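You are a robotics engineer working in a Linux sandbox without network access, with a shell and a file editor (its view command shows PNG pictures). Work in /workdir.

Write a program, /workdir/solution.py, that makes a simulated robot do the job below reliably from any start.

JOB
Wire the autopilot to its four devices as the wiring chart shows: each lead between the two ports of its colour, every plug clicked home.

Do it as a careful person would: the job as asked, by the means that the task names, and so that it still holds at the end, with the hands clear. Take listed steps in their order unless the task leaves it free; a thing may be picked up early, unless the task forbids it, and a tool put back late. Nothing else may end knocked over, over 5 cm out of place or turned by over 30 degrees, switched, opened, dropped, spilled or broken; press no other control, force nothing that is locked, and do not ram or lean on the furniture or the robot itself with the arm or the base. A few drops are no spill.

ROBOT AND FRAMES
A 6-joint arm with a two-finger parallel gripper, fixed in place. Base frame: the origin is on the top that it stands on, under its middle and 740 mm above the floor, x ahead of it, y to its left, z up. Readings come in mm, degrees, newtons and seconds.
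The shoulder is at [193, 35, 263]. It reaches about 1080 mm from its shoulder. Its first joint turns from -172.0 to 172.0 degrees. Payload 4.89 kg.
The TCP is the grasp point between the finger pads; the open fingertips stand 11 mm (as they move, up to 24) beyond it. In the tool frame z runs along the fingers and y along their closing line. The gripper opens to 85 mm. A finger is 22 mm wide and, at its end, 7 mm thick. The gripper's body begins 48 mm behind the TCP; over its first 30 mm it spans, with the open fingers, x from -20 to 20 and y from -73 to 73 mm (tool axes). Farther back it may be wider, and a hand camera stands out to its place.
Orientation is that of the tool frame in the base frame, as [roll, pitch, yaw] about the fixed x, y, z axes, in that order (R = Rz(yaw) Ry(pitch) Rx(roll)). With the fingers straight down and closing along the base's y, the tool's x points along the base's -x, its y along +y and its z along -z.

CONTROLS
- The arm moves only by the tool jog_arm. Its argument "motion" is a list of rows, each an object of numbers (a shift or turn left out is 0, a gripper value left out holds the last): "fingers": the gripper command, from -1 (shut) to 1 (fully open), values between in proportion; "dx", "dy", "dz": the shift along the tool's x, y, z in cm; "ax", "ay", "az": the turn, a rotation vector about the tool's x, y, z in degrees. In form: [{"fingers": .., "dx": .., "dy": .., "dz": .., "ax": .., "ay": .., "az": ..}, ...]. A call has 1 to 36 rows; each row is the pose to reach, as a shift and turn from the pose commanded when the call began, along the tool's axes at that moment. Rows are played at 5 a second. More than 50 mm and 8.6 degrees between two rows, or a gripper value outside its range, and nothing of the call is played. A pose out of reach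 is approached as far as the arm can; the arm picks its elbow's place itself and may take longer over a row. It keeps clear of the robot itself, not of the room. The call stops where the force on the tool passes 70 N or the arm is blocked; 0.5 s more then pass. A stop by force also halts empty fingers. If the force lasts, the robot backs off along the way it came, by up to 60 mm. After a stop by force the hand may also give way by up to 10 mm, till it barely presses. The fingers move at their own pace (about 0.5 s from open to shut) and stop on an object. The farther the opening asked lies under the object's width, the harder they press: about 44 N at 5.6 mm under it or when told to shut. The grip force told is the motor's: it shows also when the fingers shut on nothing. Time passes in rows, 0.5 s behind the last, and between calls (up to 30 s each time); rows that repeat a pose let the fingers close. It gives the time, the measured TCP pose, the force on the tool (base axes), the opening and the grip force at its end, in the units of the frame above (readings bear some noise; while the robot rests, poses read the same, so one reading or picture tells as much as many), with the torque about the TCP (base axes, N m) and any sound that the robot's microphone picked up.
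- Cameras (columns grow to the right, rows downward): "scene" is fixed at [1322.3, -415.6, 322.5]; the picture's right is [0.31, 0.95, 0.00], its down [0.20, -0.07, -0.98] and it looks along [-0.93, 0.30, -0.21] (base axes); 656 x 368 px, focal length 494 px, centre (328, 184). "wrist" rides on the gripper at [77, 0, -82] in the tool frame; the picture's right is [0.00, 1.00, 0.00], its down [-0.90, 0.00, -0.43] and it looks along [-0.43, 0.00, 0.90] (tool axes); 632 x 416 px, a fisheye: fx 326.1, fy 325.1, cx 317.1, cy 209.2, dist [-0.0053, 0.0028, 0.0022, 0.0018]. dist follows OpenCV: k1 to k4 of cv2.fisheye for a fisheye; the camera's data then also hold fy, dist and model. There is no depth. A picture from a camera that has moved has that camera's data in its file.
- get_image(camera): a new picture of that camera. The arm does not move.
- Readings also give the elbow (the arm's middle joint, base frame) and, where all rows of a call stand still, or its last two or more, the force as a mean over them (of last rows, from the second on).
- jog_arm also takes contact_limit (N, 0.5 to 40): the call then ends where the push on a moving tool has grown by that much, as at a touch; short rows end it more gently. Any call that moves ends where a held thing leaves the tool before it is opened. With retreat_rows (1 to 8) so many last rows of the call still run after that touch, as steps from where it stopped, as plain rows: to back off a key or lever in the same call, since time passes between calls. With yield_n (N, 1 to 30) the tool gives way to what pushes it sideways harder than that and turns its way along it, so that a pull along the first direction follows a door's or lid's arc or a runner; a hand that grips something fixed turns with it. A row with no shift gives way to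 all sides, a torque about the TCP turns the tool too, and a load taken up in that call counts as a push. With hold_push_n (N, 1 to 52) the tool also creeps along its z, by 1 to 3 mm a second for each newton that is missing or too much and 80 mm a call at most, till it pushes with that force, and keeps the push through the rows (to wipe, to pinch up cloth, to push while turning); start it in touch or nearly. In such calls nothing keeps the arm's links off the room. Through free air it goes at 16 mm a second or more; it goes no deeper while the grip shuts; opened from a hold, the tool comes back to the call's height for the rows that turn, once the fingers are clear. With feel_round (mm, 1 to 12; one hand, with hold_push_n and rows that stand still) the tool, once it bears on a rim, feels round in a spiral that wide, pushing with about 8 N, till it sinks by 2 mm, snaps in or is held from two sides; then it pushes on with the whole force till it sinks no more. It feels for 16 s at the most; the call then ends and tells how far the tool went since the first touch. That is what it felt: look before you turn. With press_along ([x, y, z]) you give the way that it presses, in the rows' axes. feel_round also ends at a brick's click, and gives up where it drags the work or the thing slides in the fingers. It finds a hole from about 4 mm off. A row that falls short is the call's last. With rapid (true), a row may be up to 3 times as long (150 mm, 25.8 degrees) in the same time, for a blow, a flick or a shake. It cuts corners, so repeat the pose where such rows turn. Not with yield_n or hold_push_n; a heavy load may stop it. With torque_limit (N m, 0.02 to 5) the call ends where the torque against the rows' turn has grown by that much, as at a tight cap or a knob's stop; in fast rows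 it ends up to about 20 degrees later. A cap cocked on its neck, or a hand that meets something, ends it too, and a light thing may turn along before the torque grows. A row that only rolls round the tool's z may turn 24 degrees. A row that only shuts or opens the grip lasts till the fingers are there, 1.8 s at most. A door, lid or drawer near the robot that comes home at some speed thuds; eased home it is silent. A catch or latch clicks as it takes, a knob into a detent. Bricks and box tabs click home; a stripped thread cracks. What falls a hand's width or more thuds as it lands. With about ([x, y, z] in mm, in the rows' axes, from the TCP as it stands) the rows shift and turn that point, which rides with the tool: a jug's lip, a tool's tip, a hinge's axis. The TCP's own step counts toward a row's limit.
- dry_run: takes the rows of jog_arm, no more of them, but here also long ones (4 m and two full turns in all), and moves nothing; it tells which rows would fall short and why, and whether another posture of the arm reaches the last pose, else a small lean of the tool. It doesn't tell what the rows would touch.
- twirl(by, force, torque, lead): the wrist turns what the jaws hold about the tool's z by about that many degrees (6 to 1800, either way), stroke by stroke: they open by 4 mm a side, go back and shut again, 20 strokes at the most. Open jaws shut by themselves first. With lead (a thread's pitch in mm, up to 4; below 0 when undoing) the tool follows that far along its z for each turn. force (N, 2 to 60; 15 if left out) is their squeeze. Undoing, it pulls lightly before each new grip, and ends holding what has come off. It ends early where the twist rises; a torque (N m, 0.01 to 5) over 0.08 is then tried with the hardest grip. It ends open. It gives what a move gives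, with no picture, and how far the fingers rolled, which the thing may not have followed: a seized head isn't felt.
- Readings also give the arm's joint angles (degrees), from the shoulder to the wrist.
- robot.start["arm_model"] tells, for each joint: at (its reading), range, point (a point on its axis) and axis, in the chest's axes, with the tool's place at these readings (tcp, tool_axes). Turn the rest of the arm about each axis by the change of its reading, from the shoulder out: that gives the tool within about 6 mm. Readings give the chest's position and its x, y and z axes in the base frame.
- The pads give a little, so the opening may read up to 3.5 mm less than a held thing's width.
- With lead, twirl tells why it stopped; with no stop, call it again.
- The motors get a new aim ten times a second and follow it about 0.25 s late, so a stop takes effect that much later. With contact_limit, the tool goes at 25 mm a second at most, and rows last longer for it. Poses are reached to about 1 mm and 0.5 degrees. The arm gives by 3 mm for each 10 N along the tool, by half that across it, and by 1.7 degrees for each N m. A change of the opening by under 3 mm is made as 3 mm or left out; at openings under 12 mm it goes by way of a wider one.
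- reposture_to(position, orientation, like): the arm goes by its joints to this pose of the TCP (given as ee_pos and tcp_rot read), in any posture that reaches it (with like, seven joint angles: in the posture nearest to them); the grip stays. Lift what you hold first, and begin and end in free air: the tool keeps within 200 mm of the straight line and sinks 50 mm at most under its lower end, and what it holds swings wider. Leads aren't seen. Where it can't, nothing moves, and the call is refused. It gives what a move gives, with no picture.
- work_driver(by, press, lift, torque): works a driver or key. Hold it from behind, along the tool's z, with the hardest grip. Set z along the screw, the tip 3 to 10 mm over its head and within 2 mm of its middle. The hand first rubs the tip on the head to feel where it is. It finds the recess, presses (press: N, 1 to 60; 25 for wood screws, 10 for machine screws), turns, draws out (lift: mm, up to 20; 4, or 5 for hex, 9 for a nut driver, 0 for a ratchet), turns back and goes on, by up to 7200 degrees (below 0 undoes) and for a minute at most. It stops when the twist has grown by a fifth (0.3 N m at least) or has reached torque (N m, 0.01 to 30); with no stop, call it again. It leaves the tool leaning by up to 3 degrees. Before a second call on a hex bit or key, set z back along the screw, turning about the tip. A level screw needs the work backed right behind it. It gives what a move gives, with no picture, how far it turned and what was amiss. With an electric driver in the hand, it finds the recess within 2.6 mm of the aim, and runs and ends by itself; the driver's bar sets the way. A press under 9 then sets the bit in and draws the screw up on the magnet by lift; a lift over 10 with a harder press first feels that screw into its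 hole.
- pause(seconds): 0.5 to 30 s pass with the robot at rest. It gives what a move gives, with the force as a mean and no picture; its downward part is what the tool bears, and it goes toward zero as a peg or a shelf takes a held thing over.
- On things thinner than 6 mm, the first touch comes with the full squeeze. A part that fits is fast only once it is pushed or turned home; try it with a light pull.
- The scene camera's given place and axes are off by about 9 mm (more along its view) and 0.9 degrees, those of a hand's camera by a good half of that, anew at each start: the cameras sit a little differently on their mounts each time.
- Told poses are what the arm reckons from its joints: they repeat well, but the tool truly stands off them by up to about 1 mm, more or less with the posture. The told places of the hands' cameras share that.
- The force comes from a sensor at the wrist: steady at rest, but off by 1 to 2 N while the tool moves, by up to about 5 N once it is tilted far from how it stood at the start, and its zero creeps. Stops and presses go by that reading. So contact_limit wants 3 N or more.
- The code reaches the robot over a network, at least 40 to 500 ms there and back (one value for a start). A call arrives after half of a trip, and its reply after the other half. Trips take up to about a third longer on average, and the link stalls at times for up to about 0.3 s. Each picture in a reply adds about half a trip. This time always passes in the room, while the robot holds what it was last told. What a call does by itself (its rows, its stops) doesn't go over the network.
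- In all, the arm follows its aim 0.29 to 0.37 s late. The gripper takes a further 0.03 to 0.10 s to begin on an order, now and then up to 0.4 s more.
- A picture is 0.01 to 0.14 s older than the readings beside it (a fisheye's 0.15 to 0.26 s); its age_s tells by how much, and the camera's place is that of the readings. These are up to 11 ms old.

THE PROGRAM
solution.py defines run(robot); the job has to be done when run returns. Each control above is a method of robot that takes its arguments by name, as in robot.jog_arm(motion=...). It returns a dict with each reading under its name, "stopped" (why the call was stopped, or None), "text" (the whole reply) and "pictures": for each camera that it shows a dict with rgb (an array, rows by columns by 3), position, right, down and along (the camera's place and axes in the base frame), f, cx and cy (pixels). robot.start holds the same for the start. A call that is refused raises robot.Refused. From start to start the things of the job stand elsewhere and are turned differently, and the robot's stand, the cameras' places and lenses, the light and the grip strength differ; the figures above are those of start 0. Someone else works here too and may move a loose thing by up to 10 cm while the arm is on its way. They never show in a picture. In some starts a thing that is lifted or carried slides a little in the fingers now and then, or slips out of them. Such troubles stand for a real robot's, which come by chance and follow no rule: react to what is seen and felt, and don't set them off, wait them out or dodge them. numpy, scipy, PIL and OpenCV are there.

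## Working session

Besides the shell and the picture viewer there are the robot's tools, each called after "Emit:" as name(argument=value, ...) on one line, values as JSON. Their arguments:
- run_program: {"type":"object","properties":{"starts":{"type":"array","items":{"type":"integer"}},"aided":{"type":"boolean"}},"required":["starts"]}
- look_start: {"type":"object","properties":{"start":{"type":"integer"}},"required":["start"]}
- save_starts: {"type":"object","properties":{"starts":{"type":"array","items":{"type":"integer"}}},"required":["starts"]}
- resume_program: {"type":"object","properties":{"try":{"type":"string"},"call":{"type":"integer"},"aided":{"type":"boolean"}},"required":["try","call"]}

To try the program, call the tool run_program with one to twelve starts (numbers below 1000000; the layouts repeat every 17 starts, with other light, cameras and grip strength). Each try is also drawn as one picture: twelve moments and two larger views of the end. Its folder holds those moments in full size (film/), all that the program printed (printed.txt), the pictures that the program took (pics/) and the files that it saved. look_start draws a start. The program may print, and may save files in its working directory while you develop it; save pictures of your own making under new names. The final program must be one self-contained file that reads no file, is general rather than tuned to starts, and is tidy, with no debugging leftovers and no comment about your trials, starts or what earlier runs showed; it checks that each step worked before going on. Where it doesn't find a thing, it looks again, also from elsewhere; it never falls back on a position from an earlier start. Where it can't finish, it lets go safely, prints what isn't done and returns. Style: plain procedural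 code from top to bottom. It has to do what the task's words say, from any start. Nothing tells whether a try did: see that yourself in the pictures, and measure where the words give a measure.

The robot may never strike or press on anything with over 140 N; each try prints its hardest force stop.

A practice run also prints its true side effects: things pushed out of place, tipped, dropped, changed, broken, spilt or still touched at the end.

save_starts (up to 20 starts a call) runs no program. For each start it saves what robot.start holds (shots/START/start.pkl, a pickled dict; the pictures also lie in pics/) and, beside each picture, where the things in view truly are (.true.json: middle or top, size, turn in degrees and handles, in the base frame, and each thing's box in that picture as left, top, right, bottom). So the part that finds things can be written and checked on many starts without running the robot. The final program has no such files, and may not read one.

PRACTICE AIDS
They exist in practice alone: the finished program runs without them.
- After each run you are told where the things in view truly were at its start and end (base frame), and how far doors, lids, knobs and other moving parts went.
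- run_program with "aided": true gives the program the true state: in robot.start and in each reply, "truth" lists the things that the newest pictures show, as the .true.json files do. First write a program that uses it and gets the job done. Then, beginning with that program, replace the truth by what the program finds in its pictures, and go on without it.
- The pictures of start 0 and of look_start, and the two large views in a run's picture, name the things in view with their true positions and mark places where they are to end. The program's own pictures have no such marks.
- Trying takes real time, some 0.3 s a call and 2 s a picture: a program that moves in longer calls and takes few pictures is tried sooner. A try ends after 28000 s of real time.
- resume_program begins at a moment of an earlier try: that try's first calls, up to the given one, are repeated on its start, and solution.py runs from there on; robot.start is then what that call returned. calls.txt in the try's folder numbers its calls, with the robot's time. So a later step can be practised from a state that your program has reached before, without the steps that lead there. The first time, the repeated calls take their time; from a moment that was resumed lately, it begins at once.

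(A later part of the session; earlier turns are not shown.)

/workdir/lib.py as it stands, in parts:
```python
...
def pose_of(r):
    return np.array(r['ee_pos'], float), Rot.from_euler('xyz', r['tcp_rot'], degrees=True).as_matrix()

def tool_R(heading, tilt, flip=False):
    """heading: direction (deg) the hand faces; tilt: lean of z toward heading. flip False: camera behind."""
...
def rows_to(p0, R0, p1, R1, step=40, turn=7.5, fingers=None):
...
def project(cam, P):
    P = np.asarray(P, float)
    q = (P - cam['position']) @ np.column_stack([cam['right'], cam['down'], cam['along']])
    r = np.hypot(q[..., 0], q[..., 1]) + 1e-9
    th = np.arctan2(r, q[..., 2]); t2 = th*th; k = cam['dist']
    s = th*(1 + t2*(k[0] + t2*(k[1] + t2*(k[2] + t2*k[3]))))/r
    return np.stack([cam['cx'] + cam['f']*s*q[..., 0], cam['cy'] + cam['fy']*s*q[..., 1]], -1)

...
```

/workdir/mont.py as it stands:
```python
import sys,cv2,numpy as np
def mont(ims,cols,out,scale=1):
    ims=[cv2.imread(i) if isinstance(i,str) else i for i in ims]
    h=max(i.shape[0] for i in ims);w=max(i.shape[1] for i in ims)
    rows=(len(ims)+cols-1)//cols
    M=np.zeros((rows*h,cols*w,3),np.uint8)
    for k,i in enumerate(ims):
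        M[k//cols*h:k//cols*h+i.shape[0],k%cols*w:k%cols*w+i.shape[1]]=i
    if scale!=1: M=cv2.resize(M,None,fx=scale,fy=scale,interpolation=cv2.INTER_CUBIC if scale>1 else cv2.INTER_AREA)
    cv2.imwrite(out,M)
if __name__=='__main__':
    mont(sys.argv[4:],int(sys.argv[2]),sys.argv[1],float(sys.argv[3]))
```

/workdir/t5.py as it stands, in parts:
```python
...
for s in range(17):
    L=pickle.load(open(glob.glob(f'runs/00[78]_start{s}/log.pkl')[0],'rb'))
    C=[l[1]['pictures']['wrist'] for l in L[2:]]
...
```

```bash
cd /workdir; cat runs/010_start0/printed.txt | sed 's/np.float64//' | cut -c1-200
```

```text
clock: 3.6
ee_pos: [450.5, -200.5, 200.2]
tcp_rot: [-180.0, -25.1, 89.9]
wrist_force: [0.2, 0.0, 0.7]
moment: [-0.01, 0.02, 0.01]
grip_width: 85.2
gripper_force: 0.0
joint angles: [-53.6, 8.6, 0.0, 117.1, 105.1, 75.4, 33.8]
elbow: [103.0, -47.1, 683.0]
joints allow a turn about the tool's z of: [140.0, -200.0]
chest position: [0.1, 0.1, 263.1]
chest axes: [[1.0, 0.0, 0.0], [0.0, 1.0, 0.0], [0.0, 0.0, 1.0]]
15 90 -40 38 ((314.0), 'the arm would meet the ro')
15 90 -100 38 ((276.0), 'the arm would meet the ro')
15 90 -160 4 ((228.0), 'the arm would meet the ro')
15 90 -220 4 ((86.0), 'the arm would meet the ro')
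15 90 -280 4 ((100.0), 'the arm would meet the ro')
15 55 -80 4 ((348.0), 'the arm would meet the ro')
15 125 -80 4 ((264.0), 'the arm would meet the ro')
15 55 -150 4 ((288.0), 'the arm would meet the ro')
15 125 -150 4 ((210.0), 'the arm would meet the ro')
15 170 -150 4 ((221.0), 'the arm would meet the ro')
15 10 -150 4 ((364.0), 'the arm would meet the ro')
25 90 -40 38 ((285.0), 'the arm would meet the ro')
25 90 -100 38 ((228.0), 'the arm would meet the ro')
25 90 -160 4 ((226.0), 'the arm would meet the ro')
25 90 -220 4 ((105.0), 'the arm would meet the ro')
25 90 -280 4 every row is in reach
25 55 -80 4 ((344.0), 'the arm would meet the ro')
25 125 -80 4 ((211.0), 'the arm would meet the ro')
25 55 -150 4 ((260.0), 'the arm would meet the ro')
25 125 -150 4 ((204.0), 'the arm would meet the ro')
25 170 -150 4 ((170.0), 'the arm would meet the ro')
25 10 -150 4 ((398.0), 'the arm would meet the ro')
35 90 -40 38 ((241.0), 'the arm would meet the ro')
35 90 -100 38 ((228.0), 'the arm would meet the ro')
35 90 -160 4 ((226.0), 'the arm would meet the ro')
35 90 -220 4 ((76.0), 'the arm would meet the ro')
35 90 -280 4 every row is in reach
35 55 -80 4 ((331.0), 'the arm would meet the ro')
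35 125 -80 4 ((195.0), 'the arm would meet the ro')
35 55 -150 4 ((251.0), 'the arm would meet the ro')
35 125 -150 4 ((194.0), 'the arm would meet the ro')
35 170 -150 4 ((133.0), 'the arm would meet the ro')
35 10 -150 4 ((421.0), 'the arm would meet the ro')
45 90 -40 38 ((228.0), 'the arm would meet the ro')
45 90 -100 38 ((228.0), 'the arm would meet the ro')
45 90 -160 4 ((225.0), 'the arm would meet the ro')
45 90 -220 4 every row is in reach
45 90 -280 4 every row is in reach
45 55 -80 4 ((294.0), 'the arm would meet the ro')
45 125 -80 4 ((185.0), 'the arm would meet the ro')
45 55 -150 4 ((259.0), 'the arm would meet the ro')
45 125 -150 4 ((163.0), 'the arm would meet the ro')
45 170 -150 4 ((119.0), 'the arm would meet the ro')
45 10 -150 4 ((431.0), 'the arm would meet the ro')
```

```bash
cd /workdir; cat > harness.py <<'E'
STD=('clock','ee_pos','tcp_rot','wrist_force','moment','grip_width','gripper_force','joint angles','elbow',"joints allow a turn about the tool's z of",'chest position','chest axes')
S={}; log=[]
def init(rb):
    global robot
    robot=rb; S['r']=rb.start; S['cmd']=pose_of(rb.start)
def brief(tag, r):
    extra=[l for l in r['text'].split('\n') if not l.split(':')[0] in STD]
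    print(tag, r['clock'], r['ee_pos'], r['tcp_rot'], 'F', r['wrist_force'], 'M', r['moment'], 'w', r['grip_width'], r['gripper_force'], extra)
def go(p, R, fingers=None, step=40, hold=1, **k):
    p0, R0 = S['cmd']
    rows = rows_to(p0, R0, p, R, fingers=fingers, step=step)
    rows += [rows[-1]]*hold
    S['r'] = r = robot.jog_arm(motion=rows, **k)
    S['cmd'] = (np.array(p, float), R)
    if r['stopped']:
        d = np.array(p)-p0; a = np.clip((np.array(r['ee_pos'])-p0)@d/(d@d), 0, 1)
        S['cmd'] = (p0+a*d, R)
    brief('go %s' % np.round(p, 1), r)
    if 'out of reach' in r['text']: raise SystemExit
    return r
def snap(c='wrist'):
    r = robot.get_image(camera=c)
    log.append((S['r'], r)); pickle.dump(log, open('log.pkl', 'wb'))
def op(w): return w/42.5-1
def hv(h): return np.array([np.cos(np.radians(h)), np.sin(np.radians(h)), 0])
E
cat > explore7.py <<'E'
def run(rb):
    init(rb)
    go([550, -200, 300], tool_R(90, 20, True))
    T = 35
    for (x,y,yaw,off,tip,w,hz),px in [((495,-69,5,-1.5,13,16,6.5),280.0),((364,-109,-31,.5,9,16,6),520.2),((703,-137,31,-2,14,13,6.5),560.2),((592,-142,23,0,10,13,6.5),800.1)]:
        h = 90+yaw; f = hv(h)
        R = tool_R(h, T, True)
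        B = np.array([x, y, hz]) + off*f
        p = B - 4*f + [0, 0, 1.0-hz] - R@[-11, 0, 24]
        held = R.T@(B-p)
        go(p+[0, 0, 80], R, fingers=op(w+14))
        go(p+[0, 0, 20], R); snap()
        go(p, R, step=5)
        go(p, R, fingers=-1, hold=3); snap()
        go(p+[0, 0, 60], R, step=15); snap()
        R = tool_R(90, T, True); f = hv(90)
        home = np.array([px, -24.3, 40.8]) - 15*f - R@held
        pre = home - f*(tip+4)
        print('home', home)
        go(pre - 25*f + [0, 0, 20], R, step=20); snap()
        go(pre, R, step=10); snap()
        for k in range(22):
            r = go(S['cmd'][0]+f*(1.5), R)
            if abs(r['wrist_force'][1]) > 32 or r['stopped']: break
        snap()
        go(S['cmd'][0]-f*(S['cmd'][0][1]-r['ee_pos'][1]), R)
        go(S['cmd'][0], R, fingers=op(w+10), hold=3); snap()
        go(S['cmd'][0]+[0, -20, 60], R, step=15); snap()
    snap('scene')
E
cat lib.py harness.py explore7.py > solution.py
```

```text
(no output)
```

Emit:
run_program(starts=[0])

```text
start 0: the program ran to its end; ended at 247 s after 150 calls; force stops 0; side effects: none; picture: runs/011_start0/film.png
truly, at the start (base frame, mm): yellow lead middle [534.0, -171.0, 3.0]; yellow plug middle [495.0, -69.0, 7.0], turned 5.0 degrees; yellow plug middle [555.0, -63.0, 7.0], turned 4.0 degrees; blue lead middle [286.0, -183.0, 3.0]; blue plug middle [313.0, -79.0, 6.0], turned -31.0 degrees; blue plug middle [364.0, -109.0, 6.0], turned -31.0 degrees; green lead middle [784.0, -212.0, 3.0]; green plug middle [703.0, -137.0, 7.0], turned 31.0 degrees; green plug middle [754.0, -105.0, 7.0], turned 31.0 degrees; red lead middle [608.0, -254.0, 3.0]; red plug middle [531.0, -177.0, 7.0], turned 28.0 degrees; red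 plug middle [592.0, -142.0, 7.0], turned 23.0 degrees
truly, at the end (base frame, mm): yellow lead middle [396.0, -142.0, 14.0]; yellow plug middle [280.0, -37.0, 40.0], turned 0.0 degrees; yellow plug middle [539.0, -71.0, 7.0], turned -45.0 degrees; blue lead middle [430.0, -137.0, 11.0]; blue plug middle [315.0, -46.0, 6.0], turned 32.0 degrees; blue plug middle [520.0, -39.0, 40.0], turned 0.0 degrees; green lead middle [618.0, -161.0, 12.0]; green plug middle [560.0, -37.0, 40.0], turned 0.0 degrees; green plug middle [748.0, -99.0, 7.0], turned -47.0 degrees; red lead middle [659.0, -137.0, 13.0]; red plug middle [464.0, -157.0, 7.0], turned 94.0 degrees; red plug middle [800.0, -39.0, 39.0], turned 0.0 degrees; wiring chart middle [509.0, 248.0, 133.0], turned -4.0 degrees; notebook middle [1060.0, 263.0, 7.0], turned 4.0 degrees
1, 0.09] w 12.7 43.5 []
go [800.1 -59.1  61.3] 212.9 [799.7, -62.4, 59.5] [179.9, -34.7, 90.1] F [-0.7, -6.9, 3.0] M [-0.14, 0.08, 0.06] w 12.7 43.0 []
go [800.1 -57.6  61.3] 214.5 [799.8, -61.2, 59.3] [179.9, -34.8, 90.2] F [-1.9, -7.2, 4.9] M [-0.11, 0.1, 0.1] w 12.7 43.5 []
go [800.1 -56.1  61.3] 216.2 [799.8, -60.7, 59.4] [179.9, -34.6, 90.2] F [-1.6, -9.4, 2.9] M [-0.19, 0.07, 0.08] w 12.7 43.4 []
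go [800.1 -54.6  61.3] 217.8 [799.8, -60.0, 59.4] [-180.0, -34.5, 90.2] F [-2.6, -11.8, 2.5] M [-0.21, 0.1, 0.14] w 12.7 43.0 []
go [800.1 -53.1  61.3] 219.4 [799.7, -59.4, 59.5] [179.8, -34.4, 90.2] F [-1.0, -14.2, 3.9] M [-0.28, 0.1, 0.09] w 12.7 43.1 []
go [800.1 -51.6  61.3] 221.0 [799.9, -55.5, 59.2] [179.9, -34.7, 90.2] F [-1.1, -8.0, 4.3] M [-0.17, 0.11, 0.11] w 12.7 43.1 ['heard: snap']
go [800.1 -50.1  61.3] 222.6 [800.0, -55.4, 59.4] [179.9, -34.4, 90.2] F [-2.3, -12.0, 2.7] M [-0.29, 0.08, 0.12] w 12.7 43.6 []
go [800.1 -48.6  61.3] 224.2 [799.9, -55.3, 59.5] [179.8, -34.3, 90.2] F [-1.1, -14.7, 3.9] M [-0.34, 0.1, 0.11] w 12.7 43.4 []
go [800.1 -47.1  61.3] 225.8 [799.9, -55.3, 59.5] [179.8, -34.1, 90.2] F [-2.0, -16.8, 3.8] M [-0.38, 0.09, 0.12] w 12.7 43.2 []
go [800.1 -45.6  61.3] 227.4 [799.9, -55.2, 59.7] [179.8, -33.9, 90.2] F [-1.1, -22.0, 2.9] M [-0.42, 0.07, 0.12] w 12.7 43.3 []
go [800.1 -44.1  61.3] 229.0 [799.9, -55.1, 59.7] [179.8, -33.7, 90.2] F [-1.8, -24.0, 2.7] M [-0.52, 0.09, 0.15] w 12.7 42.5 []
go [800.1 -42.6  61.3] 230.6 [800.0, -55.0, 59.7] [179.9, -33.6, 90.2] F [-2.7, -25.9, 2.5] M [-0.58, 0.09, 0.17] w 12.7 43.2 []
go [800.1 -41.1  61.3] 232.2 [800.0, -54.2, 59.7] [179.7, -33.3, 90.1] F [-1.8, -29.3, 1.6] M [-0.72, 0.01, 0.1] w 12.7 43.2 []
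go [800.1 -39.6  61.3] 233.8 [799.8, -53.4, 59.6] [179.7, -33.3, 90.1] F [-1.9, -30.0, 1.9] M [-0.71, 0.0, 0.09] w 12.7 42.7 []
go [800.1 -38.1  61.3] 235.6 [800.1, -51.9, 59.6] [179.8, -33.3, 90.0] F [-1.5, -29.8, 1.4] M [-0.74, 0.05, 0.02] w 12.7 42.7 []
go [800.1 -36.6  61.3] 237.2 [800.1, -51.5, 59.7] [179.9, -33.1, 90.0] F [-2.8, -32.3, 1.7] M [-0.75, 0.07, 0.12] w 12.7 43.1 []
go [800.1 -51.5  61.3] 239.6 [800.0, -52.2, 58.8] [179.8, -34.9, 90.2] F [-0.4, -1.2, 4.4] M [-0.08, 0.04, 0.03] w 12.7 43.1 []
go [800.1 -51.5  61.3] 241.8 [799.8, -52.1, 57.7] [179.8, -34.9, 90.2] F [0.2, 0.6, 1.0] M [-0.1, 0.02, 0.02] w 23.3 0.2 ['mean force: [0.34, 0.58, 1.52]']
go [800.1 -71.5 121.3] 245.1 [800.0, -72.1, 117.4] [179.8, -34.9, 90.2] F [0.4, 0.8, 0.7] M [-0.11, 0.06, 0.0] w 23.3 0.1 []
```

```bash
cd /workdir; cat runs/011_start0/printed.txt | cut -c1-250
```

```text
go [ 550 -200  300] 3.8 [549.8, -199.8, 299.6] [-180.0, -20.0, 90.0] F [0.3, 0.1, 0.4] M [-0.01, 0.03, 0.01] w 85.2 0.0 []
go [495.9 -79.2 107. ] 6.4 [496.0, -79.4, 107.1] [-179.7, -34.9, 94.7] F [0.7, 0.9, 1.1] M [-0.14, 0.05, 0.06] w 30.0 0.2 []
go [495.9 -79.2  47. ] 8.2 [495.8, -79.3, 47.2] [179.9, -34.9, 95.0] F [0.6, 0.6, 1.1] M [-0.11, 0.05, 0.06] w 30.0 0.1 []
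go [495.9 -79.2  27. ] 11.2 [495.7, -79.4, 27.0] [179.9, -34.9, 95.0] F [0.7, 1.0, 1.1] M [-0.15, 0.06, 0.07] w 30.0 0.1 []
go [495.9 -79.2  27. ] 13.4 [495.7, -79.5, 27.2] [179.9, -34.9, 95.0] F [0.3, 0.6, 1.5] M [-0.12, 0.03, 0.03] w 16.1 44.0 ['mean force: [0.49, 0.52, 1.65]']
go [495.9 -79.2  87. ] 16.7 [495.7, -79.5, 87.2] [179.9, -34.9, 95.0] F [0.7, 0.7, 0.5] M [-0.08, 0.08, 0.05] w 16.1 44.2 []
home [280.         -48.05516199  61.26898986]
go [280.  -90.1  81.3] 21.3 [280.4, -90.1, 81.4] [-179.8, -34.9, 89.9] F [0.5, 1.0, 0.5] M [-0.1, 0.04, 0.04] w 16.1 44.0 []
go [280.  -65.1  61.3] 24.2 [280.4, -65.6, 61.8] [-179.8, -34.9, 89.9] F [0.9, 0.2, 1.4] M [-0.12, 0.04, 0.08] w 16.1 43.4 []
go [280.  -63.6  61.3] 26.7 [280.1, -63.4, 61.9] [-179.8, -34.9, 89.9] F [0.7, 0.7, 0.4] M [-0.08, 0.06, 0.06] w 16.1 43.7 []
go [280.  -62.1  61.3] 28.4 [280.7, -62.5, 61.6] [-179.8, -34.9, 89.9] F [0.6, 0.6, 0.5] M [-0.08, 0.02, 0.05] w 16.1 43.6 []
go [280.  -60.6  61.3] 30.0 [280.4, -60.3, 61.6] [-179.8, -34.9, 89.9] F [1.0, 0.5, 0.6] M [-0.1, 0.05, 0.07] w 16.1 43.9 []
go [280.  -59.1  61.3] 31.6 [280.0, -59.0, 60.9] [-179.8, -34.8, 89.9] F [1.3, -1.2, -1.0] M [-0.15, 0.04, 0.04] w 16.1 44.3 []
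go [280.  -57.6  61.3] 33.2 [280.1, -58.6, 60.8] [-179.7, -34.8, 89.9] F [0.2, -2.3, 0.1] M [-0.12, 0.08, 0.1] w 16.1 44.4 []
go [280.  -56.1  61.3] 34.8 [280.3, -57.6, 60.8] [-179.8, -34.6, 89.9] F [1.0, -3.9, 0.1] M [-0.18, 0.03, 0.02] w 16.1 43.6 []
go [280.  -54.6  61.3] 36.5 [280.2, -56.8, 60.9] [-179.8, -34.5, 89.9] F [0.2, -5.7, 0.0] M [-0.28, 0.08, 0.08] w 16.1 44.2 []
go [280.  -53.1  61.3] 38.1 [280.4, -54.7, 61.1] [-179.8, -34.6, 89.9] F [0.8, -4.3, -0.5] M [-0.16, 0.01, 0.0] w 16.1 43.9 []
go [280.  -51.6  61.3] 39.7 [280.4, -54.2, 61.0] [-179.8, -34.4, 90.0] F [-0.8, -6.4, -0.6] M [-0.29, 0.02, 0.05] w 16.1 44.0 []
go [280.  -50.1  61.3] 41.3 [280.5, -53.7, 61.1] [-179.7, -34.2, 90.0] F [-2.3, -9.2, -1.0] M [-0.3, 0.07, 0.11] w 16.1 43.6 []
go [280.  -48.6  61.3] 43.0 [280.2, -53.0, 61.2] [-179.8, -34.0, 90.0] F [-0.7, -11.3, -1.5] M [-0.41, 0.06, 0.08] w 16.1 44.4 []
go [280.  -47.1  61.3] 44.5 [280.3, -52.4, 61.4] [-179.7, -33.8, 90.1] F [-1.7, -13.8, -2.3] M [-0.49, 0.13, 0.14] w 16.1 43.8 []
go [280.  -45.6  61.3] 46.2 [280.4, -52.3, 61.3] [-179.7, -33.9, 90.1] F [-2.3, -15.0, 0.9] M [-0.35, 0.11, 0.15] w 16.1 44.2 []
go [280.  -44.1  61.3] 47.8 [280.3, -48.1, 61.1] [-179.8, -34.1, 90.0] F [-0.6, -10.8, -2.2] M [-0.42, 0.06, 0.08] w 16.1 43.7 ['heard: snap']
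go [280.  -42.6  61.3] 49.5 [280.3, -48.0, 61.2] [-179.8, -33.9, 90.0] F [-0.9, -13.2, -2.4] M [-0.43, 0.04, 0.07] w 16.1 44.2 []
go [280.  -41.1  61.3] 51.1 [280.4, -47.9, 61.2] [-179.7, -33.9, 90.1] F [-3.6, -17.6, 0.9] M [-0.41, 0.12, 0.16] w 16.1 43.5 []
go [280.  -39.6  61.3] 52.8 [280.4, -47.8, 61.3] [-179.7, -33.7, 90.1] F [-2.2, -20.8, 0.4] M [-0.5, 0.1, 0.12] w 16.1 43.3 []
go [280.  -38.1  61.3] 54.4 [280.4, -47.7, 61.4] [-179.7, -33.5, 90.1] F [-3.7, -23.8, -0.4] M [-0.52, 0.08, 0.13] w 16.1 43.6 []
go [280.  -36.6  61.3] 56.1 [280.4, -47.4, 61.6] [-179.7, -33.1, 90.1] F [-3.4, -29.4, -1.7] M [-0.61, 0.1, 0.15] w 16.1 43.7 []
go [280.  -35.1  61.3] 57.7 [280.5, -47.4, 61.7] [-179.7, -32.9, 90.2] F [-5.1, -31.8, -2.5] M [-0.73, 0.11, 0.17] w 16.1 43.8 []
go [280.  -33.6  61.3] 59.4 [280.5, -47.3, 61.9] [-179.8, -32.7, 90.2] F [-3.6, -34.8, -3.7] M [-0.75, 0.12, 0.15] w 16.1 44.1 []
go [280.  -47.3  61.3] 61.8 [280.4, -48.1, 60.9] [-179.7, -34.7, 89.9] F [-1.6, -2.7, 1.8] M [-0.14, 0.12, 0.12] w 16.1 43.7 []
go [280.  -47.3  61.3] 64.0 [279.9, -47.3, 60.7] [-179.9, -35.2, 90.0] F [0.6, 0.6, 1.3] M [-0.14, 0.06, 0.06] w 25.7 0.1 ['mean force: [0.37, 0.27, 1.17]']
go [280.  -67.3 121.3] 67.3 [280.0, -67.4, 120.6] [-180.0, -35.1, 90.1] F [0.4, 0.5, 0.8] M [-0.08, 0.05, 0.02] w 25.7 0.1 []
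go [ 359.7 -116.1  107. ] 70.5 [359.7, -115.8, 106.3] [-179.9, -35.1, 58.8] F [0.1, 1.3, 0.5] M [-0.15, 0.05, -0.05] w 29.5 0.1 []
go [ 359.7 -116.1   47. ] 72.3 [359.7, -115.5, 46.4] [180.0, -35.1, 58.8] F [0.3, 0.4, 1.1] M [-0.08, 0.09, 0.01] w 29.5 0.0 []
go [ 359.7 -116.1   27. ] 75.4 [360.0, -116.3, 25.6] [180.0, -35.1, 58.8] F [0.3, 0.1, 0.8] M [-0.02, 0.08, 0.03] w 29.5 0.1 []
go [ 359.7 -116.1   27. ] 77.8 [359.9, -116.3, 26.4] [179.9, -35.1, 58.9] F [0.2, 0.0, 4.1] M [-0.12, 0.08, 0.0] w 16.1 44.1 ['mean force: [-0.07, -0.01, 3.52]']
go [ 359.7 -116.1   87. ] 81.1 [359.6, -116.3, 86.4] [180.0, -35.1, 58.8] F [0.4, 0.5, -0.1] M [-0.02, 0.05, -0.01] w 16.1 43.4 []
home [520.2        -48.05516199  61.76898986]
go [520.2 -86.1  81.8] 85.1 [520.5, -86.0, 80.9] [-179.8, -34.9, 89.6] F [0.3, 0.7, 0.4] M [-0.08, 0.05, 0.02] w 16.1 43.7 []
go [520.2 -61.1  61.8] 88.1 [520.1, -61.3, 60.9] [-179.8, -34.9, 89.6] F [0.4, 0.3, 0.8] M [-0.07, 0.04, 0.04] w 16.1 43.8 []
go [520.2 -59.6  61.8] 90.5 [520.7, -60.5, 60.7] [-179.8, -34.9, 89.6] F [0.6, 0.6, 0.4] M [-0.08, 0.06, 0.05] w 16.1 44.5 []
go [520.2 -58.1  61.8] 92.1 [520.1, -57.9, 60.8] [-179.8, -34.9, 89.6] F [0.6, 0.6, 1.3] M [-0.13, 0.06, 0.05] w 16.1 43.8 []
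go [520.2 -56.6  61.8] 93.7 [520.4, -57.1, 60.3] [-179.8, -34.9, 89.6] F [0.5, 0.5, 0.6] M [-0.07, 0.06, 0.05] w 16.1 43.7 []
go [520.2 -55.1  61.8] 95.3 [520.1, -55.7, 60.4] [-179.8, -34.7, 89.6] F [0.6, -2.5, 0.3] M [-0.19, 0.06, 0.05] w 16.1 44.5 []
go [520.2 -53.6  61.8] 96.9 [520.3, -55.0, 60.6] [-179.7, -34.6, 89.6] F [-0.4, -3.6, 0.6] M [-0.21, 0.08, 0.08] w 16.1 43.7 []
go [520.2 -52.1  61.8] 98.6 [520.3, -54.5, 60.6] [179.9, -34.6, 90.1] F [1.6, -6.0, -1.2] M [-0.2, 0.03, 0.0] w 16.1 43.8 []
go [520.2 -50.6  61.8] 100.2 [520.3, -53.2, 60.5] [180.0, -34.6, 90.2] F [0.4, -7.2, -0.9] M [-0.27, 0.05, 0.05] w 16.1 44.2 []
go [520.2 -49.1  61.8] 101.8 [520.4, -52.2, 60.6] [-179.9, -34.4, 90.2] F [-0.8, -10.1, -0.8] M [-0.39, 0.03, 0.03] w 16.1 43.9 []
go [520.2 -47.6  61.8] 103.4 [520.4, -51.9, 60.7] [-179.9, -34.3, 90.2] F [-1.2, -11.6, -1.2] M [-0.42, 0.04, 0.04] w 16.1 43.4 []
go [520.2 -46.1  61.8] 105.0 [520.2, -48.5, 60.5] [180.0, -34.5, 90.1] F [1.1, -7.8, -1.2] M [-0.25, 0.04, 0.01] w 16.1 43.6 ['heard: snap']
go [520.2 -44.6  61.8] 106.6 [520.1, -47.8, 60.5] [180.0, -34.5, 90.1] F [0.6, -9.6, -1.0] M [-0.28, 0.07, 0.04] w 16.1 43.9 []
go [520.2 -43.1  61.8] 108.2 [520.1, -47.7, 60.6] [-179.9, -34.3, 90.1] F [-0.8, -12.7, -0.9] M [-0.39, 0.08, 0.02] w 16.1 43.5 []
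go [520.2 -41.6  61.8] 109.8 [520.2, -47.6, 60.7] [-179.8, -34.1, 90.1] F [-2.1, -15.7, -1.4] M [-0.41, 0.11, 0.05] w 16.1 44.0 []
go [520.2 -40.1  61.8] 111.5 [520.1, -47.4, 60.9] [-179.9, -33.8, 90.1] F [-2.1, -21.0, -2.6] M [-0.59, 0.14, 0.07] w 16.1 43.9 []
go [520.2 -38.6  61.8] 113.1 [520.2, -47.3, 60.9] [-179.8, -33.8, 90.1] F [-4.0, -23.8, -0.1] M [-0.56, 0.14, 0.08] w 16.1 43.7 []
go [520.2 -37.1  61.8] 114.7 [520.1, -47.2, 61.0] [-179.9, -33.6, 90.1] F [-2.8, -27.2, -1.0] M [-0.61, 0.12, 0.05] w 16.1 44.1 []
go [520.2 -35.6  61.8] 116.3 [520.2, -47.1, 61.1] [-179.8, -33.2, 90.1] F [-5.0, -32.6, -2.0] M [-0.72, 0.18, 0.1] w 16.1 44.0 []
go [520.2 -47.1  61.8] 118.8 [520.2, -47.8, 60.2] [180.0, -35.0, 90.1] F [0.2, -3.0, 1.5] M [-0.13, 0.03, -0.03] w 16.1 43.5 []
go [520.2 -47.1  61.8] 121.0 [520.2, -47.8, 60.2] [180.0, -35.0, 90.1] F [0.5, 0.4, 0.9] M [-0.07, 0.04, 0.03] w 25.7 0.1 ['mean force: [0.38, 0.24, 1.06]']
go [520.2 -67.1 121.8] 124.2 [520.4, -67.2, 119.4] [180.0, -35.0, 90.1] F [0.4, 0.9, 0.3] M [-0.08, 0.04, 0.02] w 25.7 0.1 []
go [ 708.5 -146.2  107. ] 127.6 [708.4, -146.3, 105.0] [179.9, -35.2, 121.1] F [-0.2, 0.7, 1.2] M [-0.13, -0.09, 0.02] w 25.7 0.1 []
go [ 708.5 -146.2   47. ] 129.4 [708.6, -146.7, 45.0] [179.8, -35.2, 121.1] F [0.1, 0.7, 1.3] M [-0.14, -0.06, 0.05] w 25.7 0.0 []
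go [ 708.5 -146.2   27. ] 132.4 [708.8, -146.6, 25.8] [179.9, -35.2, 121.0] F [-0.5, 1.1, 2.8] M [-0.07, -0.01, 0.02] w 25.7 0.1 []
go [ 708.5 -146.2   27. ] 134.7 [709.0, -147.2, 26.0] [180.0, -35.2, 120.9] F [-0.4, -0.1, 5.0] M [-0.11, 0.06, 0.07] w 12.7 43.7 ['mean force: [-0.67, -0.01, 4.67]']
go [ 708.5 -146.2   87. ] 137.9 [708.6, -147.1, 85.0] [179.9, -35.3, 121.0] F [0.3, 0.6, 0.4] M [-0.07, -0.01, 0.02] w 12.7 43.6 []
home [560.2        -48.05516199  61.26898986]
go [560.2 -91.1  81.3] 141.8 [560.4, -90.9, 79.3] [180.0, -35.1, 90.1] F [0.9, 0.5, 0.2] M [-0.03, 0.09, 0.07] w 12.7 43.9 []
go [560.2 -66.1  61.3] 144.8 [560.4, -66.4, 59.6] [180.0, -35.1, 90.1] F [0.4, 0.2, 0.8] M [-0.06, 0.02, 0.03] w 12.7 43.7 []
go [560.2 -64.6  61.3] 147.2 [560.8, -65.4, 59.5] [180.0, -35.1, 90.1] F [0.1, 0.1, 0.8] M [-0.06, 0.0, 0.01] w 12.7 43.6 []
go [560.2 -63.1  61.3] 148.8 [560.3, -63.4, 59.4] [180.0, -35.1, 90.1] F [0.2, 0.5, 0.8] M [-0.08, 0.01, 0.01] w 12.7 43.8 []
go [560.2 -61.6  61.3] 150.4 [560.7, -62.2, 59.0] [180.0, -35.1, 90.1] F [0.5, 0.4, 0.5] M [-0.05, 0.04, 0.04] w 12.7 44.1 []
go [560.2 -60.1  61.3] 152.1 [560.3, -60.7, 59.3] [-179.9, -35.1, 90.2] F [-1.2, -1.3, 0.9] M [-0.08, 0.04, 0.07] w 12.7 43.4 []
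go [560.2 -58.6  61.3] 153.7 [560.3, -59.9, 59.2] [-179.9, -35.0, 90.2] F [-2.1, -3.3, 0.4] M [-0.1, 0.11, 0.15] w 12.7 43.8 []
go [560.2 -57.1  61.3] 155.3 [559.9, -58.8, 59.4] [-180.0, -34.9, 90.1] F [-0.1, -4.1, -0.1] M [-0.12, 0.08, 0.08] w 12.7 43.9 []
go [560.2 -55.6  61.3] 156.9 [560.2, -56.3, 59.5] [-179.9, -35.0, 90.1] F [-0.7, -2.2, 0.3] M [-0.15, 0.01, 0.05] w 12.7 44.0 []
go [560.2 -54.1  61.3] 158.5 [560.3, -55.6, 59.2] [-179.8, -34.9, 90.2] F [-2.3, -3.6, 0.3] M [-0.16, 0.07, 0.13] w 12.7 43.8 []
go [560.2 -52.6  61.3] 160.1 [560.3, -55.1, 59.2] [-179.8, -35.0, 90.2] F [-2.8, -5.4, 2.2] M [-0.04, 0.09, 0.15] w 12.7 43.5 []
go [560.2 -51.1  61.3] 161.7 [560.0, -54.4, 59.5] [-179.9, -34.7, 90.1] F [-1.5, -7.9, -0.7] M [-0.17, 0.03, 0.07] w 12.7 44.3 []
go [560.2 -49.6  61.3] 163.3 [560.4, -53.8, 59.5] [-179.9, -34.7, 90.1] F [-2.7, -10.0, 1.4] M [-0.18, 0.07, 0.11] w 12.7 43.5 []
go [560.2 -48.1  61.3] 164.9 [560.1, -53.4, 59.7] [-179.8, -34.6, 90.2] F [-4.0, -12.6, 1.6] M [-0.22, 0.09, 0.15] w 12.7 43.7 []
go [560.2 -46.6  61.3] 166.5 [560.2, -49.8, 59.4] [-179.9, -34.8, 90.1] F [-2.1, -7.7, 2.1] M [-0.19, 0.04, 0.08] w 12.7 43.3 ['heard: snap']
go [560.2 -45.1  61.3] 168.2 [560.0, -48.7, 59.3] [-179.9, -34.8, 90.1] F [-2.5, -8.3, 2.4] M [-0.12, 0.07, 0.11] w 12.7 43.4 []
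go [560.2 -43.6  61.3] 169.8 [560.1, -48.6, 59.5] [-179.8, -34.6, 90.1] F [-4.1, -13.3, 1.9] M [-0.26, 0.13, 0.15] w 12.7 43.6 []
go [560.2 -42.1  61.3] 171.3 [560.0, -48.5, 59.6] [-179.9, -34.4, 90.2] F [-2.8, -16.9, 1.0] M [-0.32, 0.12, 0.13] w 12.7 44.1 []
go [560.2 -40.6  61.3] 173.0 [560.1, -48.5, 59.7] [-179.9, -34.2, 90.2] F [-4.0, -19.9, 0.1] M [-0.35, 0.12, 0.13] w 12.7 43.7 []
go [560.2 -39.1  61.3] 174.7 [560.0, -48.3, 59.8] [-179.9, -33.9, 90.2] F [-3.5, -25.9, -0.9] M [-0.48, 0.14, 0.16] w 12.7 43.2 []
go [560.2 -37.6  61.3] 176.3 [560.4, -48.3, 60.0] [-179.9, -33.7, 90.2] F [-4.5, -28.9, -1.4] M [-0.56, 0.14, 0.17] w 12.7 44.0 []
go [560.2 -36.1  61.3] 177.9 [560.4, -47.9, 60.0] [-179.9, -33.5, 90.2] F [-3.6, -31.0, -2.5] M [-0.69, 0.12, 0.15] w 12.7 44.1 []
go [560.2 -34.6  61.3] 179.5 [560.1, -46.6, 60.1] [-179.9, -33.4, 90.0] F [-3.2, -33.4, -3.1] M [-0.72, 0.09, 0.07] w 12.7 43.4 []
go [560.2 -46.6  61.3] 182.0 [560.2, -47.1, 59.0] [180.0, -35.2, 90.1] F [0.0, 0.6, 3.0] M [-0.06, 0.07, 0.05] w 12.7 43.5 []
go [560.2 -46.6  61.3] 184.2 [560.0, -47.5, 58.1] [180.0, -35.2, 90.1] F [0.3, 1.0, 0.8] M [-0.12, 0.03, 0.03] w 23.3 0.1 ['mean force: [0.44, 0.89, 0.89]']
go [560.2 -66.6 121.3] 187.4 [560.7, -67.1, 118.0] [180.0, -35.2, 90.1] F [0.5, 0.9, 0.4] M [-0.1, 0.07, 0.02] w 23.3 0.0 []
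go [ 595.4 -150.1  107. ] 190.4 [595.3, -150.7, 104.0] [-180.0, -35.0, 113.0] F [0.1, 1.0, 0.9] M [-0.14, 0.0, 0.04] w 27.1 0.0 []
go [ 595.4 -150.1   47. ] 192.3 [595.4, -150.8, 43.8] [-180.0, -35.0, 113.0] F [0.7, 0.5, 1.1] M [-0.09, 0.03, 0.07] w 27.1 0.0 []
go [ 595.4 -150.1   27. ] 195.3 [595.6, -150.5, 25.6] [-180.0, -35.1, 113.0] F [-0.7, 1.2, 5.6] M [-0.05, 0.01, 0.04] w 27.1 0.0 []
go [ 595.4 -150.1   27. ] 197.9 [596.0, -150.9, 26.1] [180.0, -35.0, 112.9] F [0.5, -0.8, 7.4] M [-0.14, 0.03, 0.06] w 13.2 43.8 ['mean force: [0.18, -0.33, 7.26]']
go [ 595.4 -150.1   87. ] 201.2 [594.8, -150.1, 83.9] [-179.9, -35.1, 112.9] F [0.3, 0.5, 0.3] M [-0.04, 0.02, 0.02] w 13.2 43.2 []
home [800.1        -48.05516199  61.26898986]
go [800.1 -87.1  81.3] 205.8 [800.4, -87.7, 78.2] [179.9, -34.9, 90.1] F [0.1, 0.5, 0.6] M [-0.09, 0.03, 0.0] w 13.2 43.2 []
go [800.1 -62.1  61.3] 208.9 [799.8, -64.2, 59.4] [-180.0, -34.8, 90.2] F [-2.2, -4.6, 3.5] M [-0.09, 0.13, 0.15] w 12.7 43.4 []
go [800.1 -60.6  61.3] 211.3 [799.8, -62.9, 59.4] [179.9, -34.8, 90.2] F [-1.1, -4.2, 3.3] M [-0.11, 0.11, 0.09] w 12.7 43.5 []
go [800.1 -59.1  61.3] 212.9 [799.7, -62.4, 59.5] [179.9, -34.7, 90.1] F [-0.7, -6.9, 3.0] M [-0.14, 0.08, 0.06] w 12.7 43.0 []
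go [800.1 -57.6  61.3] 214.5 [799.8, -61.2, 59.3] [179.9, -34.8, 90.2] F [-1.9, -7.2, 4.9] M [-0.11, 0.1, 0.1] w 12.7 43.5 []
go [800.1 -56.1  61.3] 216.2 [799.8, -60.7, 59.4] [179.9, -34.6, 90.2] F [-1.6, -9.4, 2.9] M [-0.19, 0.07, 0.08] w 12.7 43.4 []
go [800.1 -54.6  61.3] 217.8 [799.8, -60.0, 59.4] [-180.0, -34.5, 90.2] F [-2.6, -11.8, 2.5] M [-0.21, 0.1, 0.14] w 12.7 43.0 []
go [800.1 -53.1  61.3] 219.4 [799.7, -59.4, 59.5] [179.8, -34.4, 90.2] F [-1.0, -14.2, 3.9] M [-0.28, 0.1, 0.09] w 12.7 43.1 []
go [800.1 -51.6  61.3] 221.0 [799.9, -55.5, 59.2] [179.9, -34.7, 90.2] F [-1.1, -8.0, 4.3] M [-0.17, 0.11, 0.11] w 12.7 43.1 ['heard: snap']
go [800.1 -50.1  61.3] 222.6 [800.0, -55.4, 59.4] [179.9, -34.4, 90.2] F [-2.3, -12.0, 2.7] M [-0.29, 0.08, 0.12] w 12.7 43.6 []
go [800.1 -48.6  61.3] 224.2 [799.9, -55.3, 59.5] [179.8, -34.3, 90.2] F [-1.1, -14.7, 3.9] M [-0.34, 0.1, 0.11] w 12.7 43.4 []
go [800.1 -47.1  61.3] 225.8 [799.9, -55.3, 59.5] [179.8, -34.1, 90.2] F [-2.0, -16.8, 3.8] M [-0.38, 0.09, 0.12] w 12.7 43.2 []
go [800.1 -45.6  61.3] 227.4 [799.9, -55.2, 59.7] [179.8, -33.9, 90.2] F [-1.1, -22.0, 2.9] M [-0.42, 0.07, 0.12] w 12.7 43.3 []
go [800.1 -44.1  61.3] 229.0 [799.9, -55.1, 59.7] [179.8, -33.7, 90.2] F [-1.8, -24.0, 2.7] M [-0.52, 0.09, 0.15] w 12.7 42.5 []
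go [800.1 -42.6  61.3] 230.6 [800.0, -55.0, 59.7] [179.9, -33.6, 90.2] F [-2.7, -25.9, 2.5] M [-0.58, 0.09, 0.17] w 12.7 43.2 []
go [800.1 -41.1  61.3] 232.2 [800.0, -54.2, 59.7] [179.7, -33.3, 90.1] F [-1.8, -29.3, 1.6] M [-0.72, 0.01, 0.1] w 12.7 43.2 []
go [800.1 -39.6  61.3] 233.8 [799.8, -53.4, 59.6] [179.7, -33.3, 90.1] F [-1.9, -30.0, 1.9] M [-0.71, 0.0, 0.09] w 12.7 42.7 []
go [800.1 -38.1  61.3] 235.6 [800.1, -51.9, 59.6] [179.8, -33.3, 90.0] F [-1.5, -29.8, 1.4] M [-0.74, 0.05, 0.02] w 12.7 42.7 []
go [800.1 -36.6  61.3] 237.2 [800.1, -51.5, 59.7] [179.9, -33.1, 90.0] F [-2.8, -32.3, 1.7] M [-0.75, 0.07, 0.12] w 12.7 43.1 []
go [800.1 -51.5  61.3] 239.6 [800.0, -52.2, 58.8] [179.8, -34.9, 90.2] F [-0.4, -1.2, 4.4] M [-0.08, 0.04, 0.03] w 12.7 43.1 []
go [800.1 -51.5  61.3] 241.8 [799.8, -52.1, 57.7] [179.8, -34.9, 90.2] F [0.2, 0.6, 1.0] M [-0.1, 0.02, 0.02] w 23.3 0.2 ['mean force: [0.34, 0.58, 1.52]']
go [800.1 -71.5 121.3] 245.1 [800.0, -72.1, 117.4] [179.8, -34.9, 90.2] F [0.4, 0.8, 0.7] M [-0.11, 0.06, 0.0] w 23.3 0.1 []
```

```bash
cd /workdir; cat > t6.py <<'E'
from lib import *
from mont import mont
L=pickle.load(open('runs/011_start0/log.pkl','rb'))
ims=[l[1]['pictures']['wrist']['rgb'][...,::-1][150:,190:445] for l in L[:-1]]
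mont(ims,8,'tmp/a.png')
E
python3 t6.py
```

```text
(no output)
```

View /workdir/tmp/a.png

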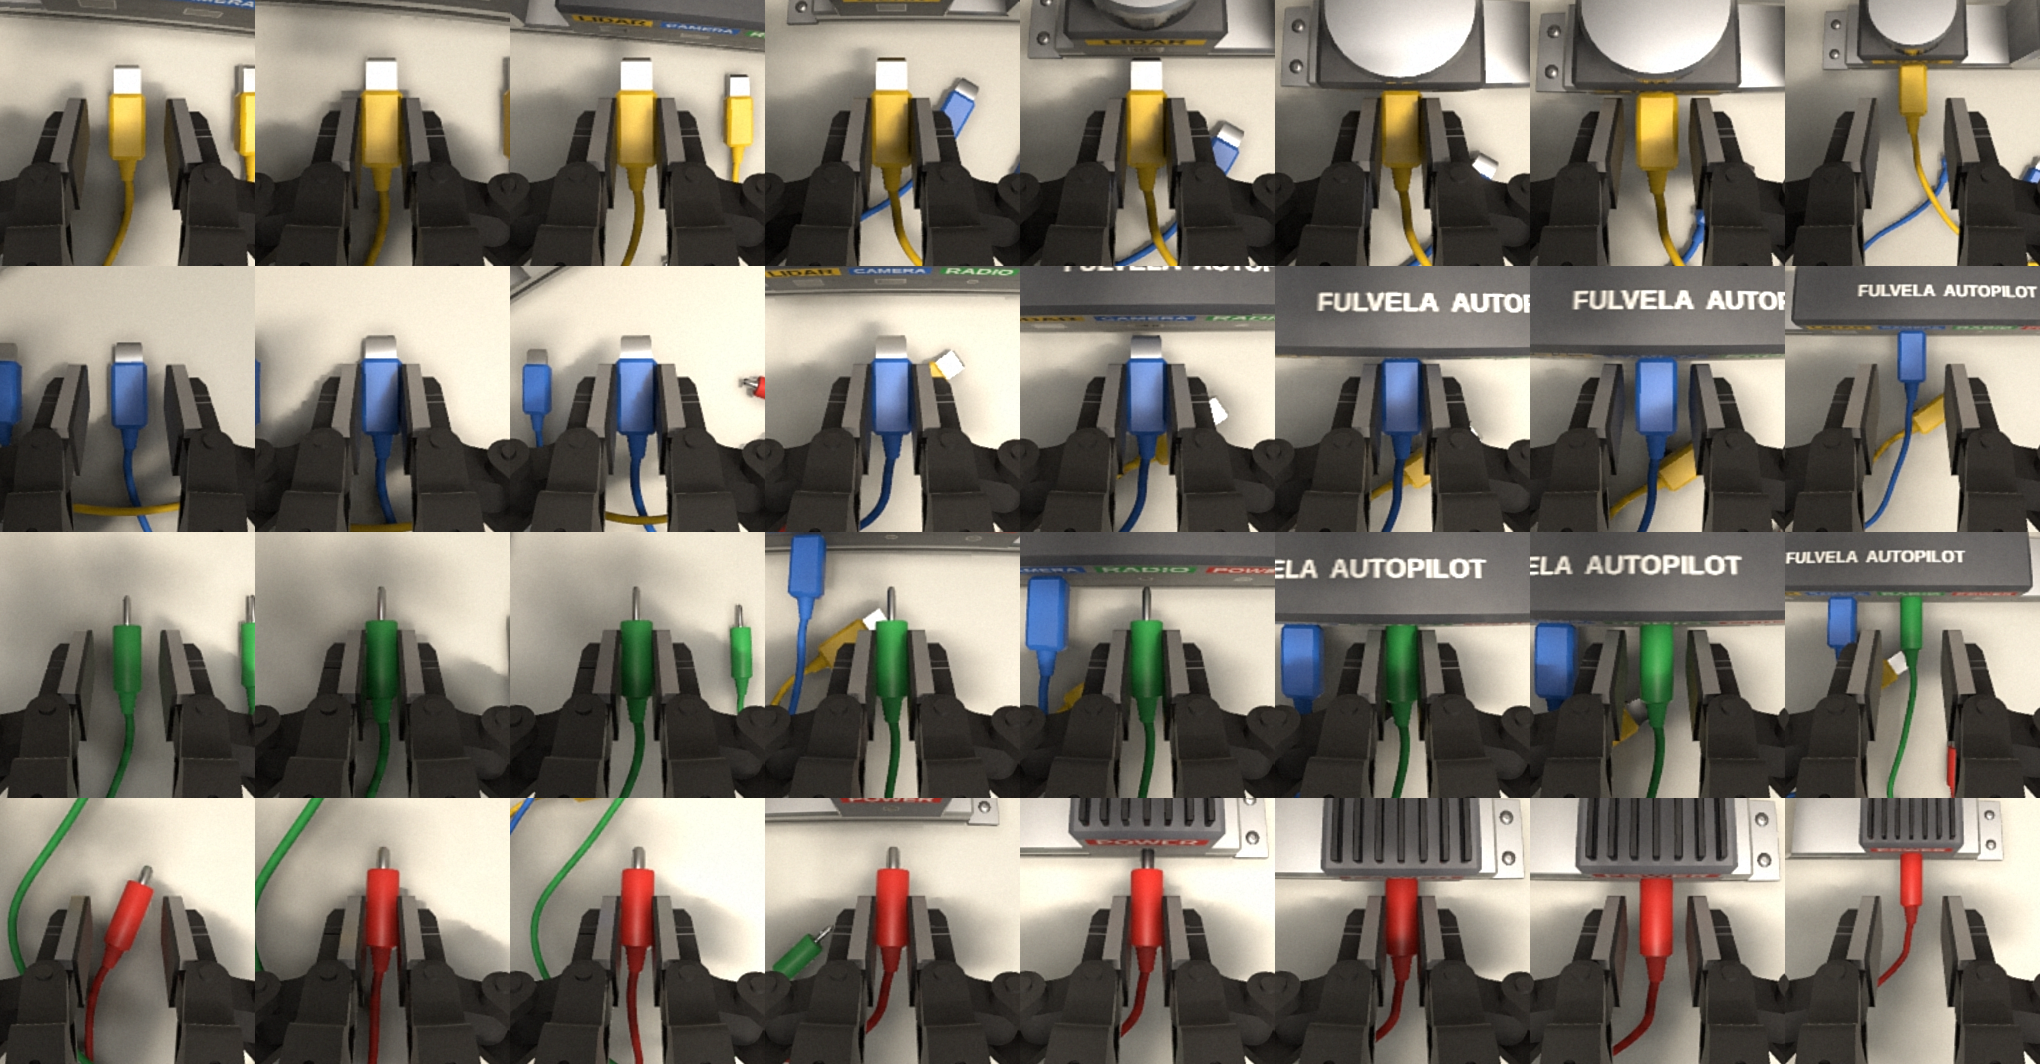

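View /workdir/runs/011_start0/film.png

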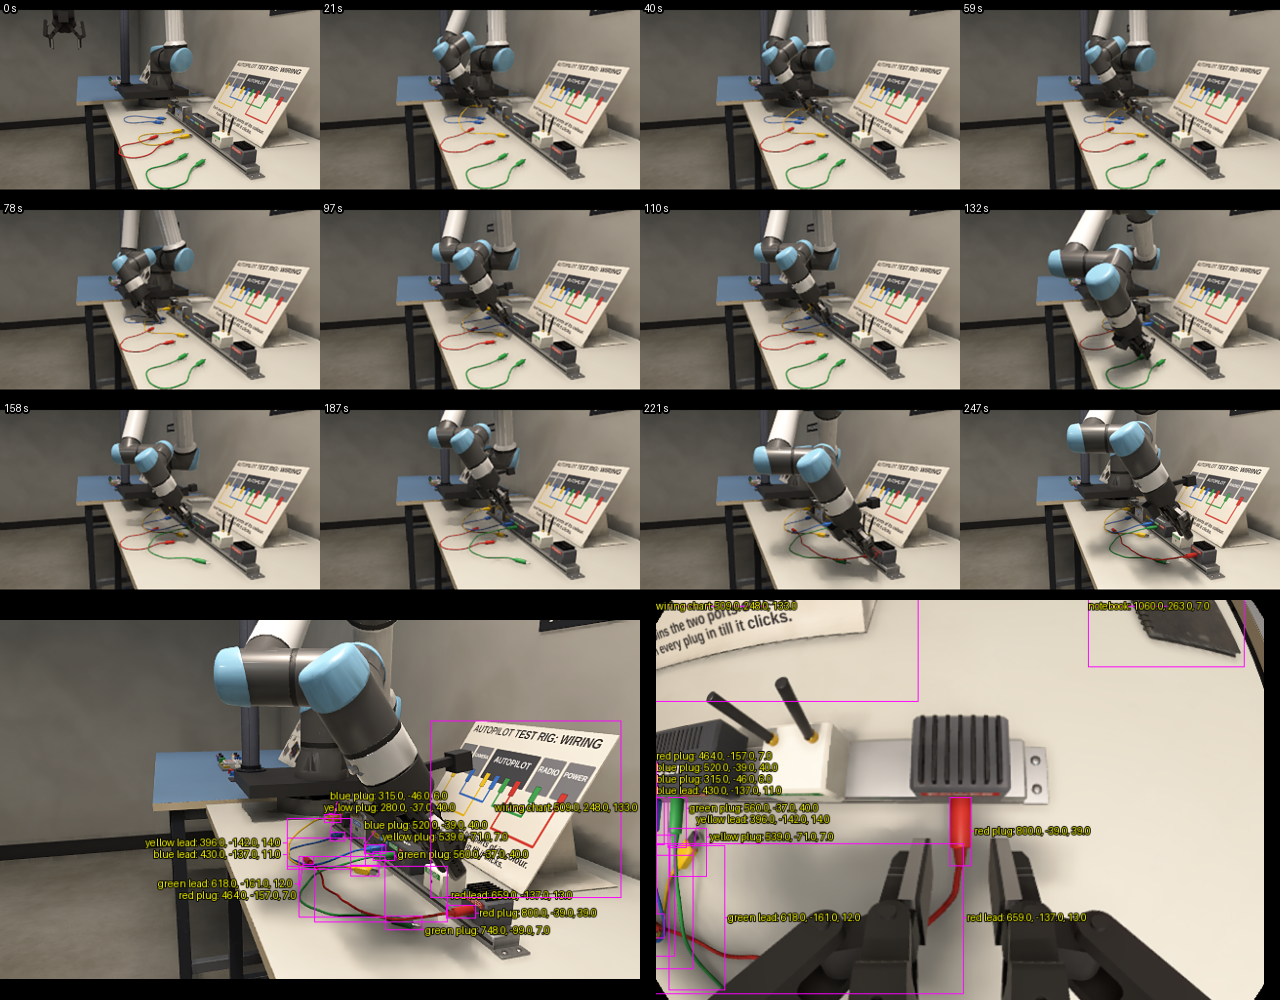

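```bash
cd /workdir; cat > t7.py <<'E'
from lib import *
from mont import mont
import glob
def tints(rgb):
    r,g,b=np.moveaxis(rgb.astype(np.float32),-1,0); m=np.maximum(np.maximum(r,g),b)+15
    return np.stack([(np.minimum(r,g)-b)/m,(b-np.maximum(r,g))/m,(g-np.maximum(r,b))/m,(r-np.maximum(g,b))/m],-1)
N=['yellow','blue','green','red']
for s in range(17):
    L=pickle.load(open(glob.glob(f'runs/00[78]_start{s}/log.pkl')[0],'rb'))
    out={n:[] for n in N}; tab=[]
    for l in L[1:]:
        c=l[1]['pictures']['wrist']; T=tints(c['rgb'])
        for t in l[1]['truth']:
            if 'plug' in t['name']:
                q=project(c,np.array(t['centre'])+[0,0,3]).round().astype(int)
                if 5<q[0]<627 and 5<q[1]<240:
                    n=t['name'].split()[0]
                    w=T[q[1]-3:q[1]+4,q[0]-3:q[0]+4].reshape(-1,4)
                    out[n].append(w[np.argsort(w[:,N.index(n)])[-10]])
        m=c['rgb'].min(2)>110
        tab.append(np.percentile(T[m],90,axis=0))
    print(s,'table',np.max(tab,0).round(2),*[f'{n[0]} {np.percentile(np.array(out[n])[:,i],[0,50]).round(2)} o{np.delete(np.array(out[n]),i,1).max():.2f}' for i,n in enumerate(N)])
E
python3 t7.py
```

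```text
0 table [0.09 0.   0.   0.05] y [0.56 0.58] o0.19 b [0.38 0.4 ] o-0.38 g [0.46 0.47] o-0.04 r [0.64 0.67] o0.06
1 table [ 0.07 -0.02  0.    0.04] y [0.54 0.59] o0.17 b [0.4  0.42] o-0.40 g [0.44 0.46] o-0.05 r [0.64 0.66] o0.05
2 table [ 0.07 -0.04  0.03  0.  ] y [0.08 0.62] o0.15 b [-0.02  0.28] o0.02 g [0.02 0.45] o0.04 r [-0.    0.65] o0.06
3 table [ 0.07 -0.01  0.01  0.02] y [0.55 0.61] o0.17 b [0.4  0.42] o-0.40 g [0.45 0.47] o-0.10 r [0.64 0.66] o0.04
4 table [ 0.03 -0.01  0.01  0.01] y [0.56 0.62] o0.17 b [0.43 0.44] o-0.43 g [0.41 0.41] o-0.09 r [0.64 0.66] o0.03
5 table [ 0.07 -0.1  -0.05  0.08] y [0.26 0.55] o0.23 b [-0.09  0.07] o0.06 g [0.1  0.47] o0.08 r [0.07 0.6 ] o0.06
6 table [ 0.05 -0.03  0.01  0.02] y [0.54 0.59] o0.17 b [0.41 0.43] o-0.41 g [0.45 0.47] o-0.11 r [0.64 0.67] o0.04
7 table [0.09 0.   0.   0.06] y [0.56 0.58] o0.22 b [0.37 0.38] o-0.37 g [0.48 0.49] o-0.03 r [0.66 0.68] o0.06
8 table [-0.01  0.    0.02 -0.03] y [0.52 0.61] o0.20 b [0.43 0.44] o-0.43 g [0.43 0.44] o-0.15 r [0.63 0.66] o0.03
9 table [ 0.08 -0.07  0.    0.03] y [0.58 0.64] o0.18 b [0.39 0.4 ] o-0.39 g [0.47 0.48] o-0.10 r [0.66 0.68] o0.05
10 table [ 0.07 -0.09 -0.05  0.09] y [0.54 0.57] o0.25 b [0.38 0.4 ] o-0.38 g [0.42 0.44] o-0.05 r [0.67 0.69] o0.06
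11 table [0.04 0.   0.02 0.  ] y [0.08 0.6 ] o0.17 b [0.41 0.43] o-0.41 g [0.03 0.26] o0.01 r [0.   0.63] o0.04
12 table [ 0.08 -0.01  0.    0.06] y [0.55 0.58] o0.22 b [0.35 0.4 ] o-0.35 g [0.47 0.47] o-0.07 r [0.61 0.67] o0.05
13 table [ 0.07 -0.11 -0.07  0.1 ] y [0.51 0.57] o0.23 b [0.4  0.41] o-0.40 g [0.45 0.47] o-0.05 r [0.68 0.69] o0.04
14 table [ 0.08 -0.05  0.01  0.02] y [0.59 0.62] o0.17 b [0.38 0.41] o-0.38 g [0.46 0.47] o-0.09 r [0.67 0.68] o0.05
15 table [ 0.04 -0.02 -0.01  0.05] y [0.53 0.6 ] o0.21 b [0.43 0.43] o-0.43 g [0.43 0.45] o-0.10 r [0.65 0.68] o0.04
16 table [ 0.09 -0.07 -0.01  0.03] y [0.56 0.59] o0.18 b [0.39 0.4 ] o-0.39 g [0.25 0.48] o0.03 r [0.02 0.51] o0.09
```

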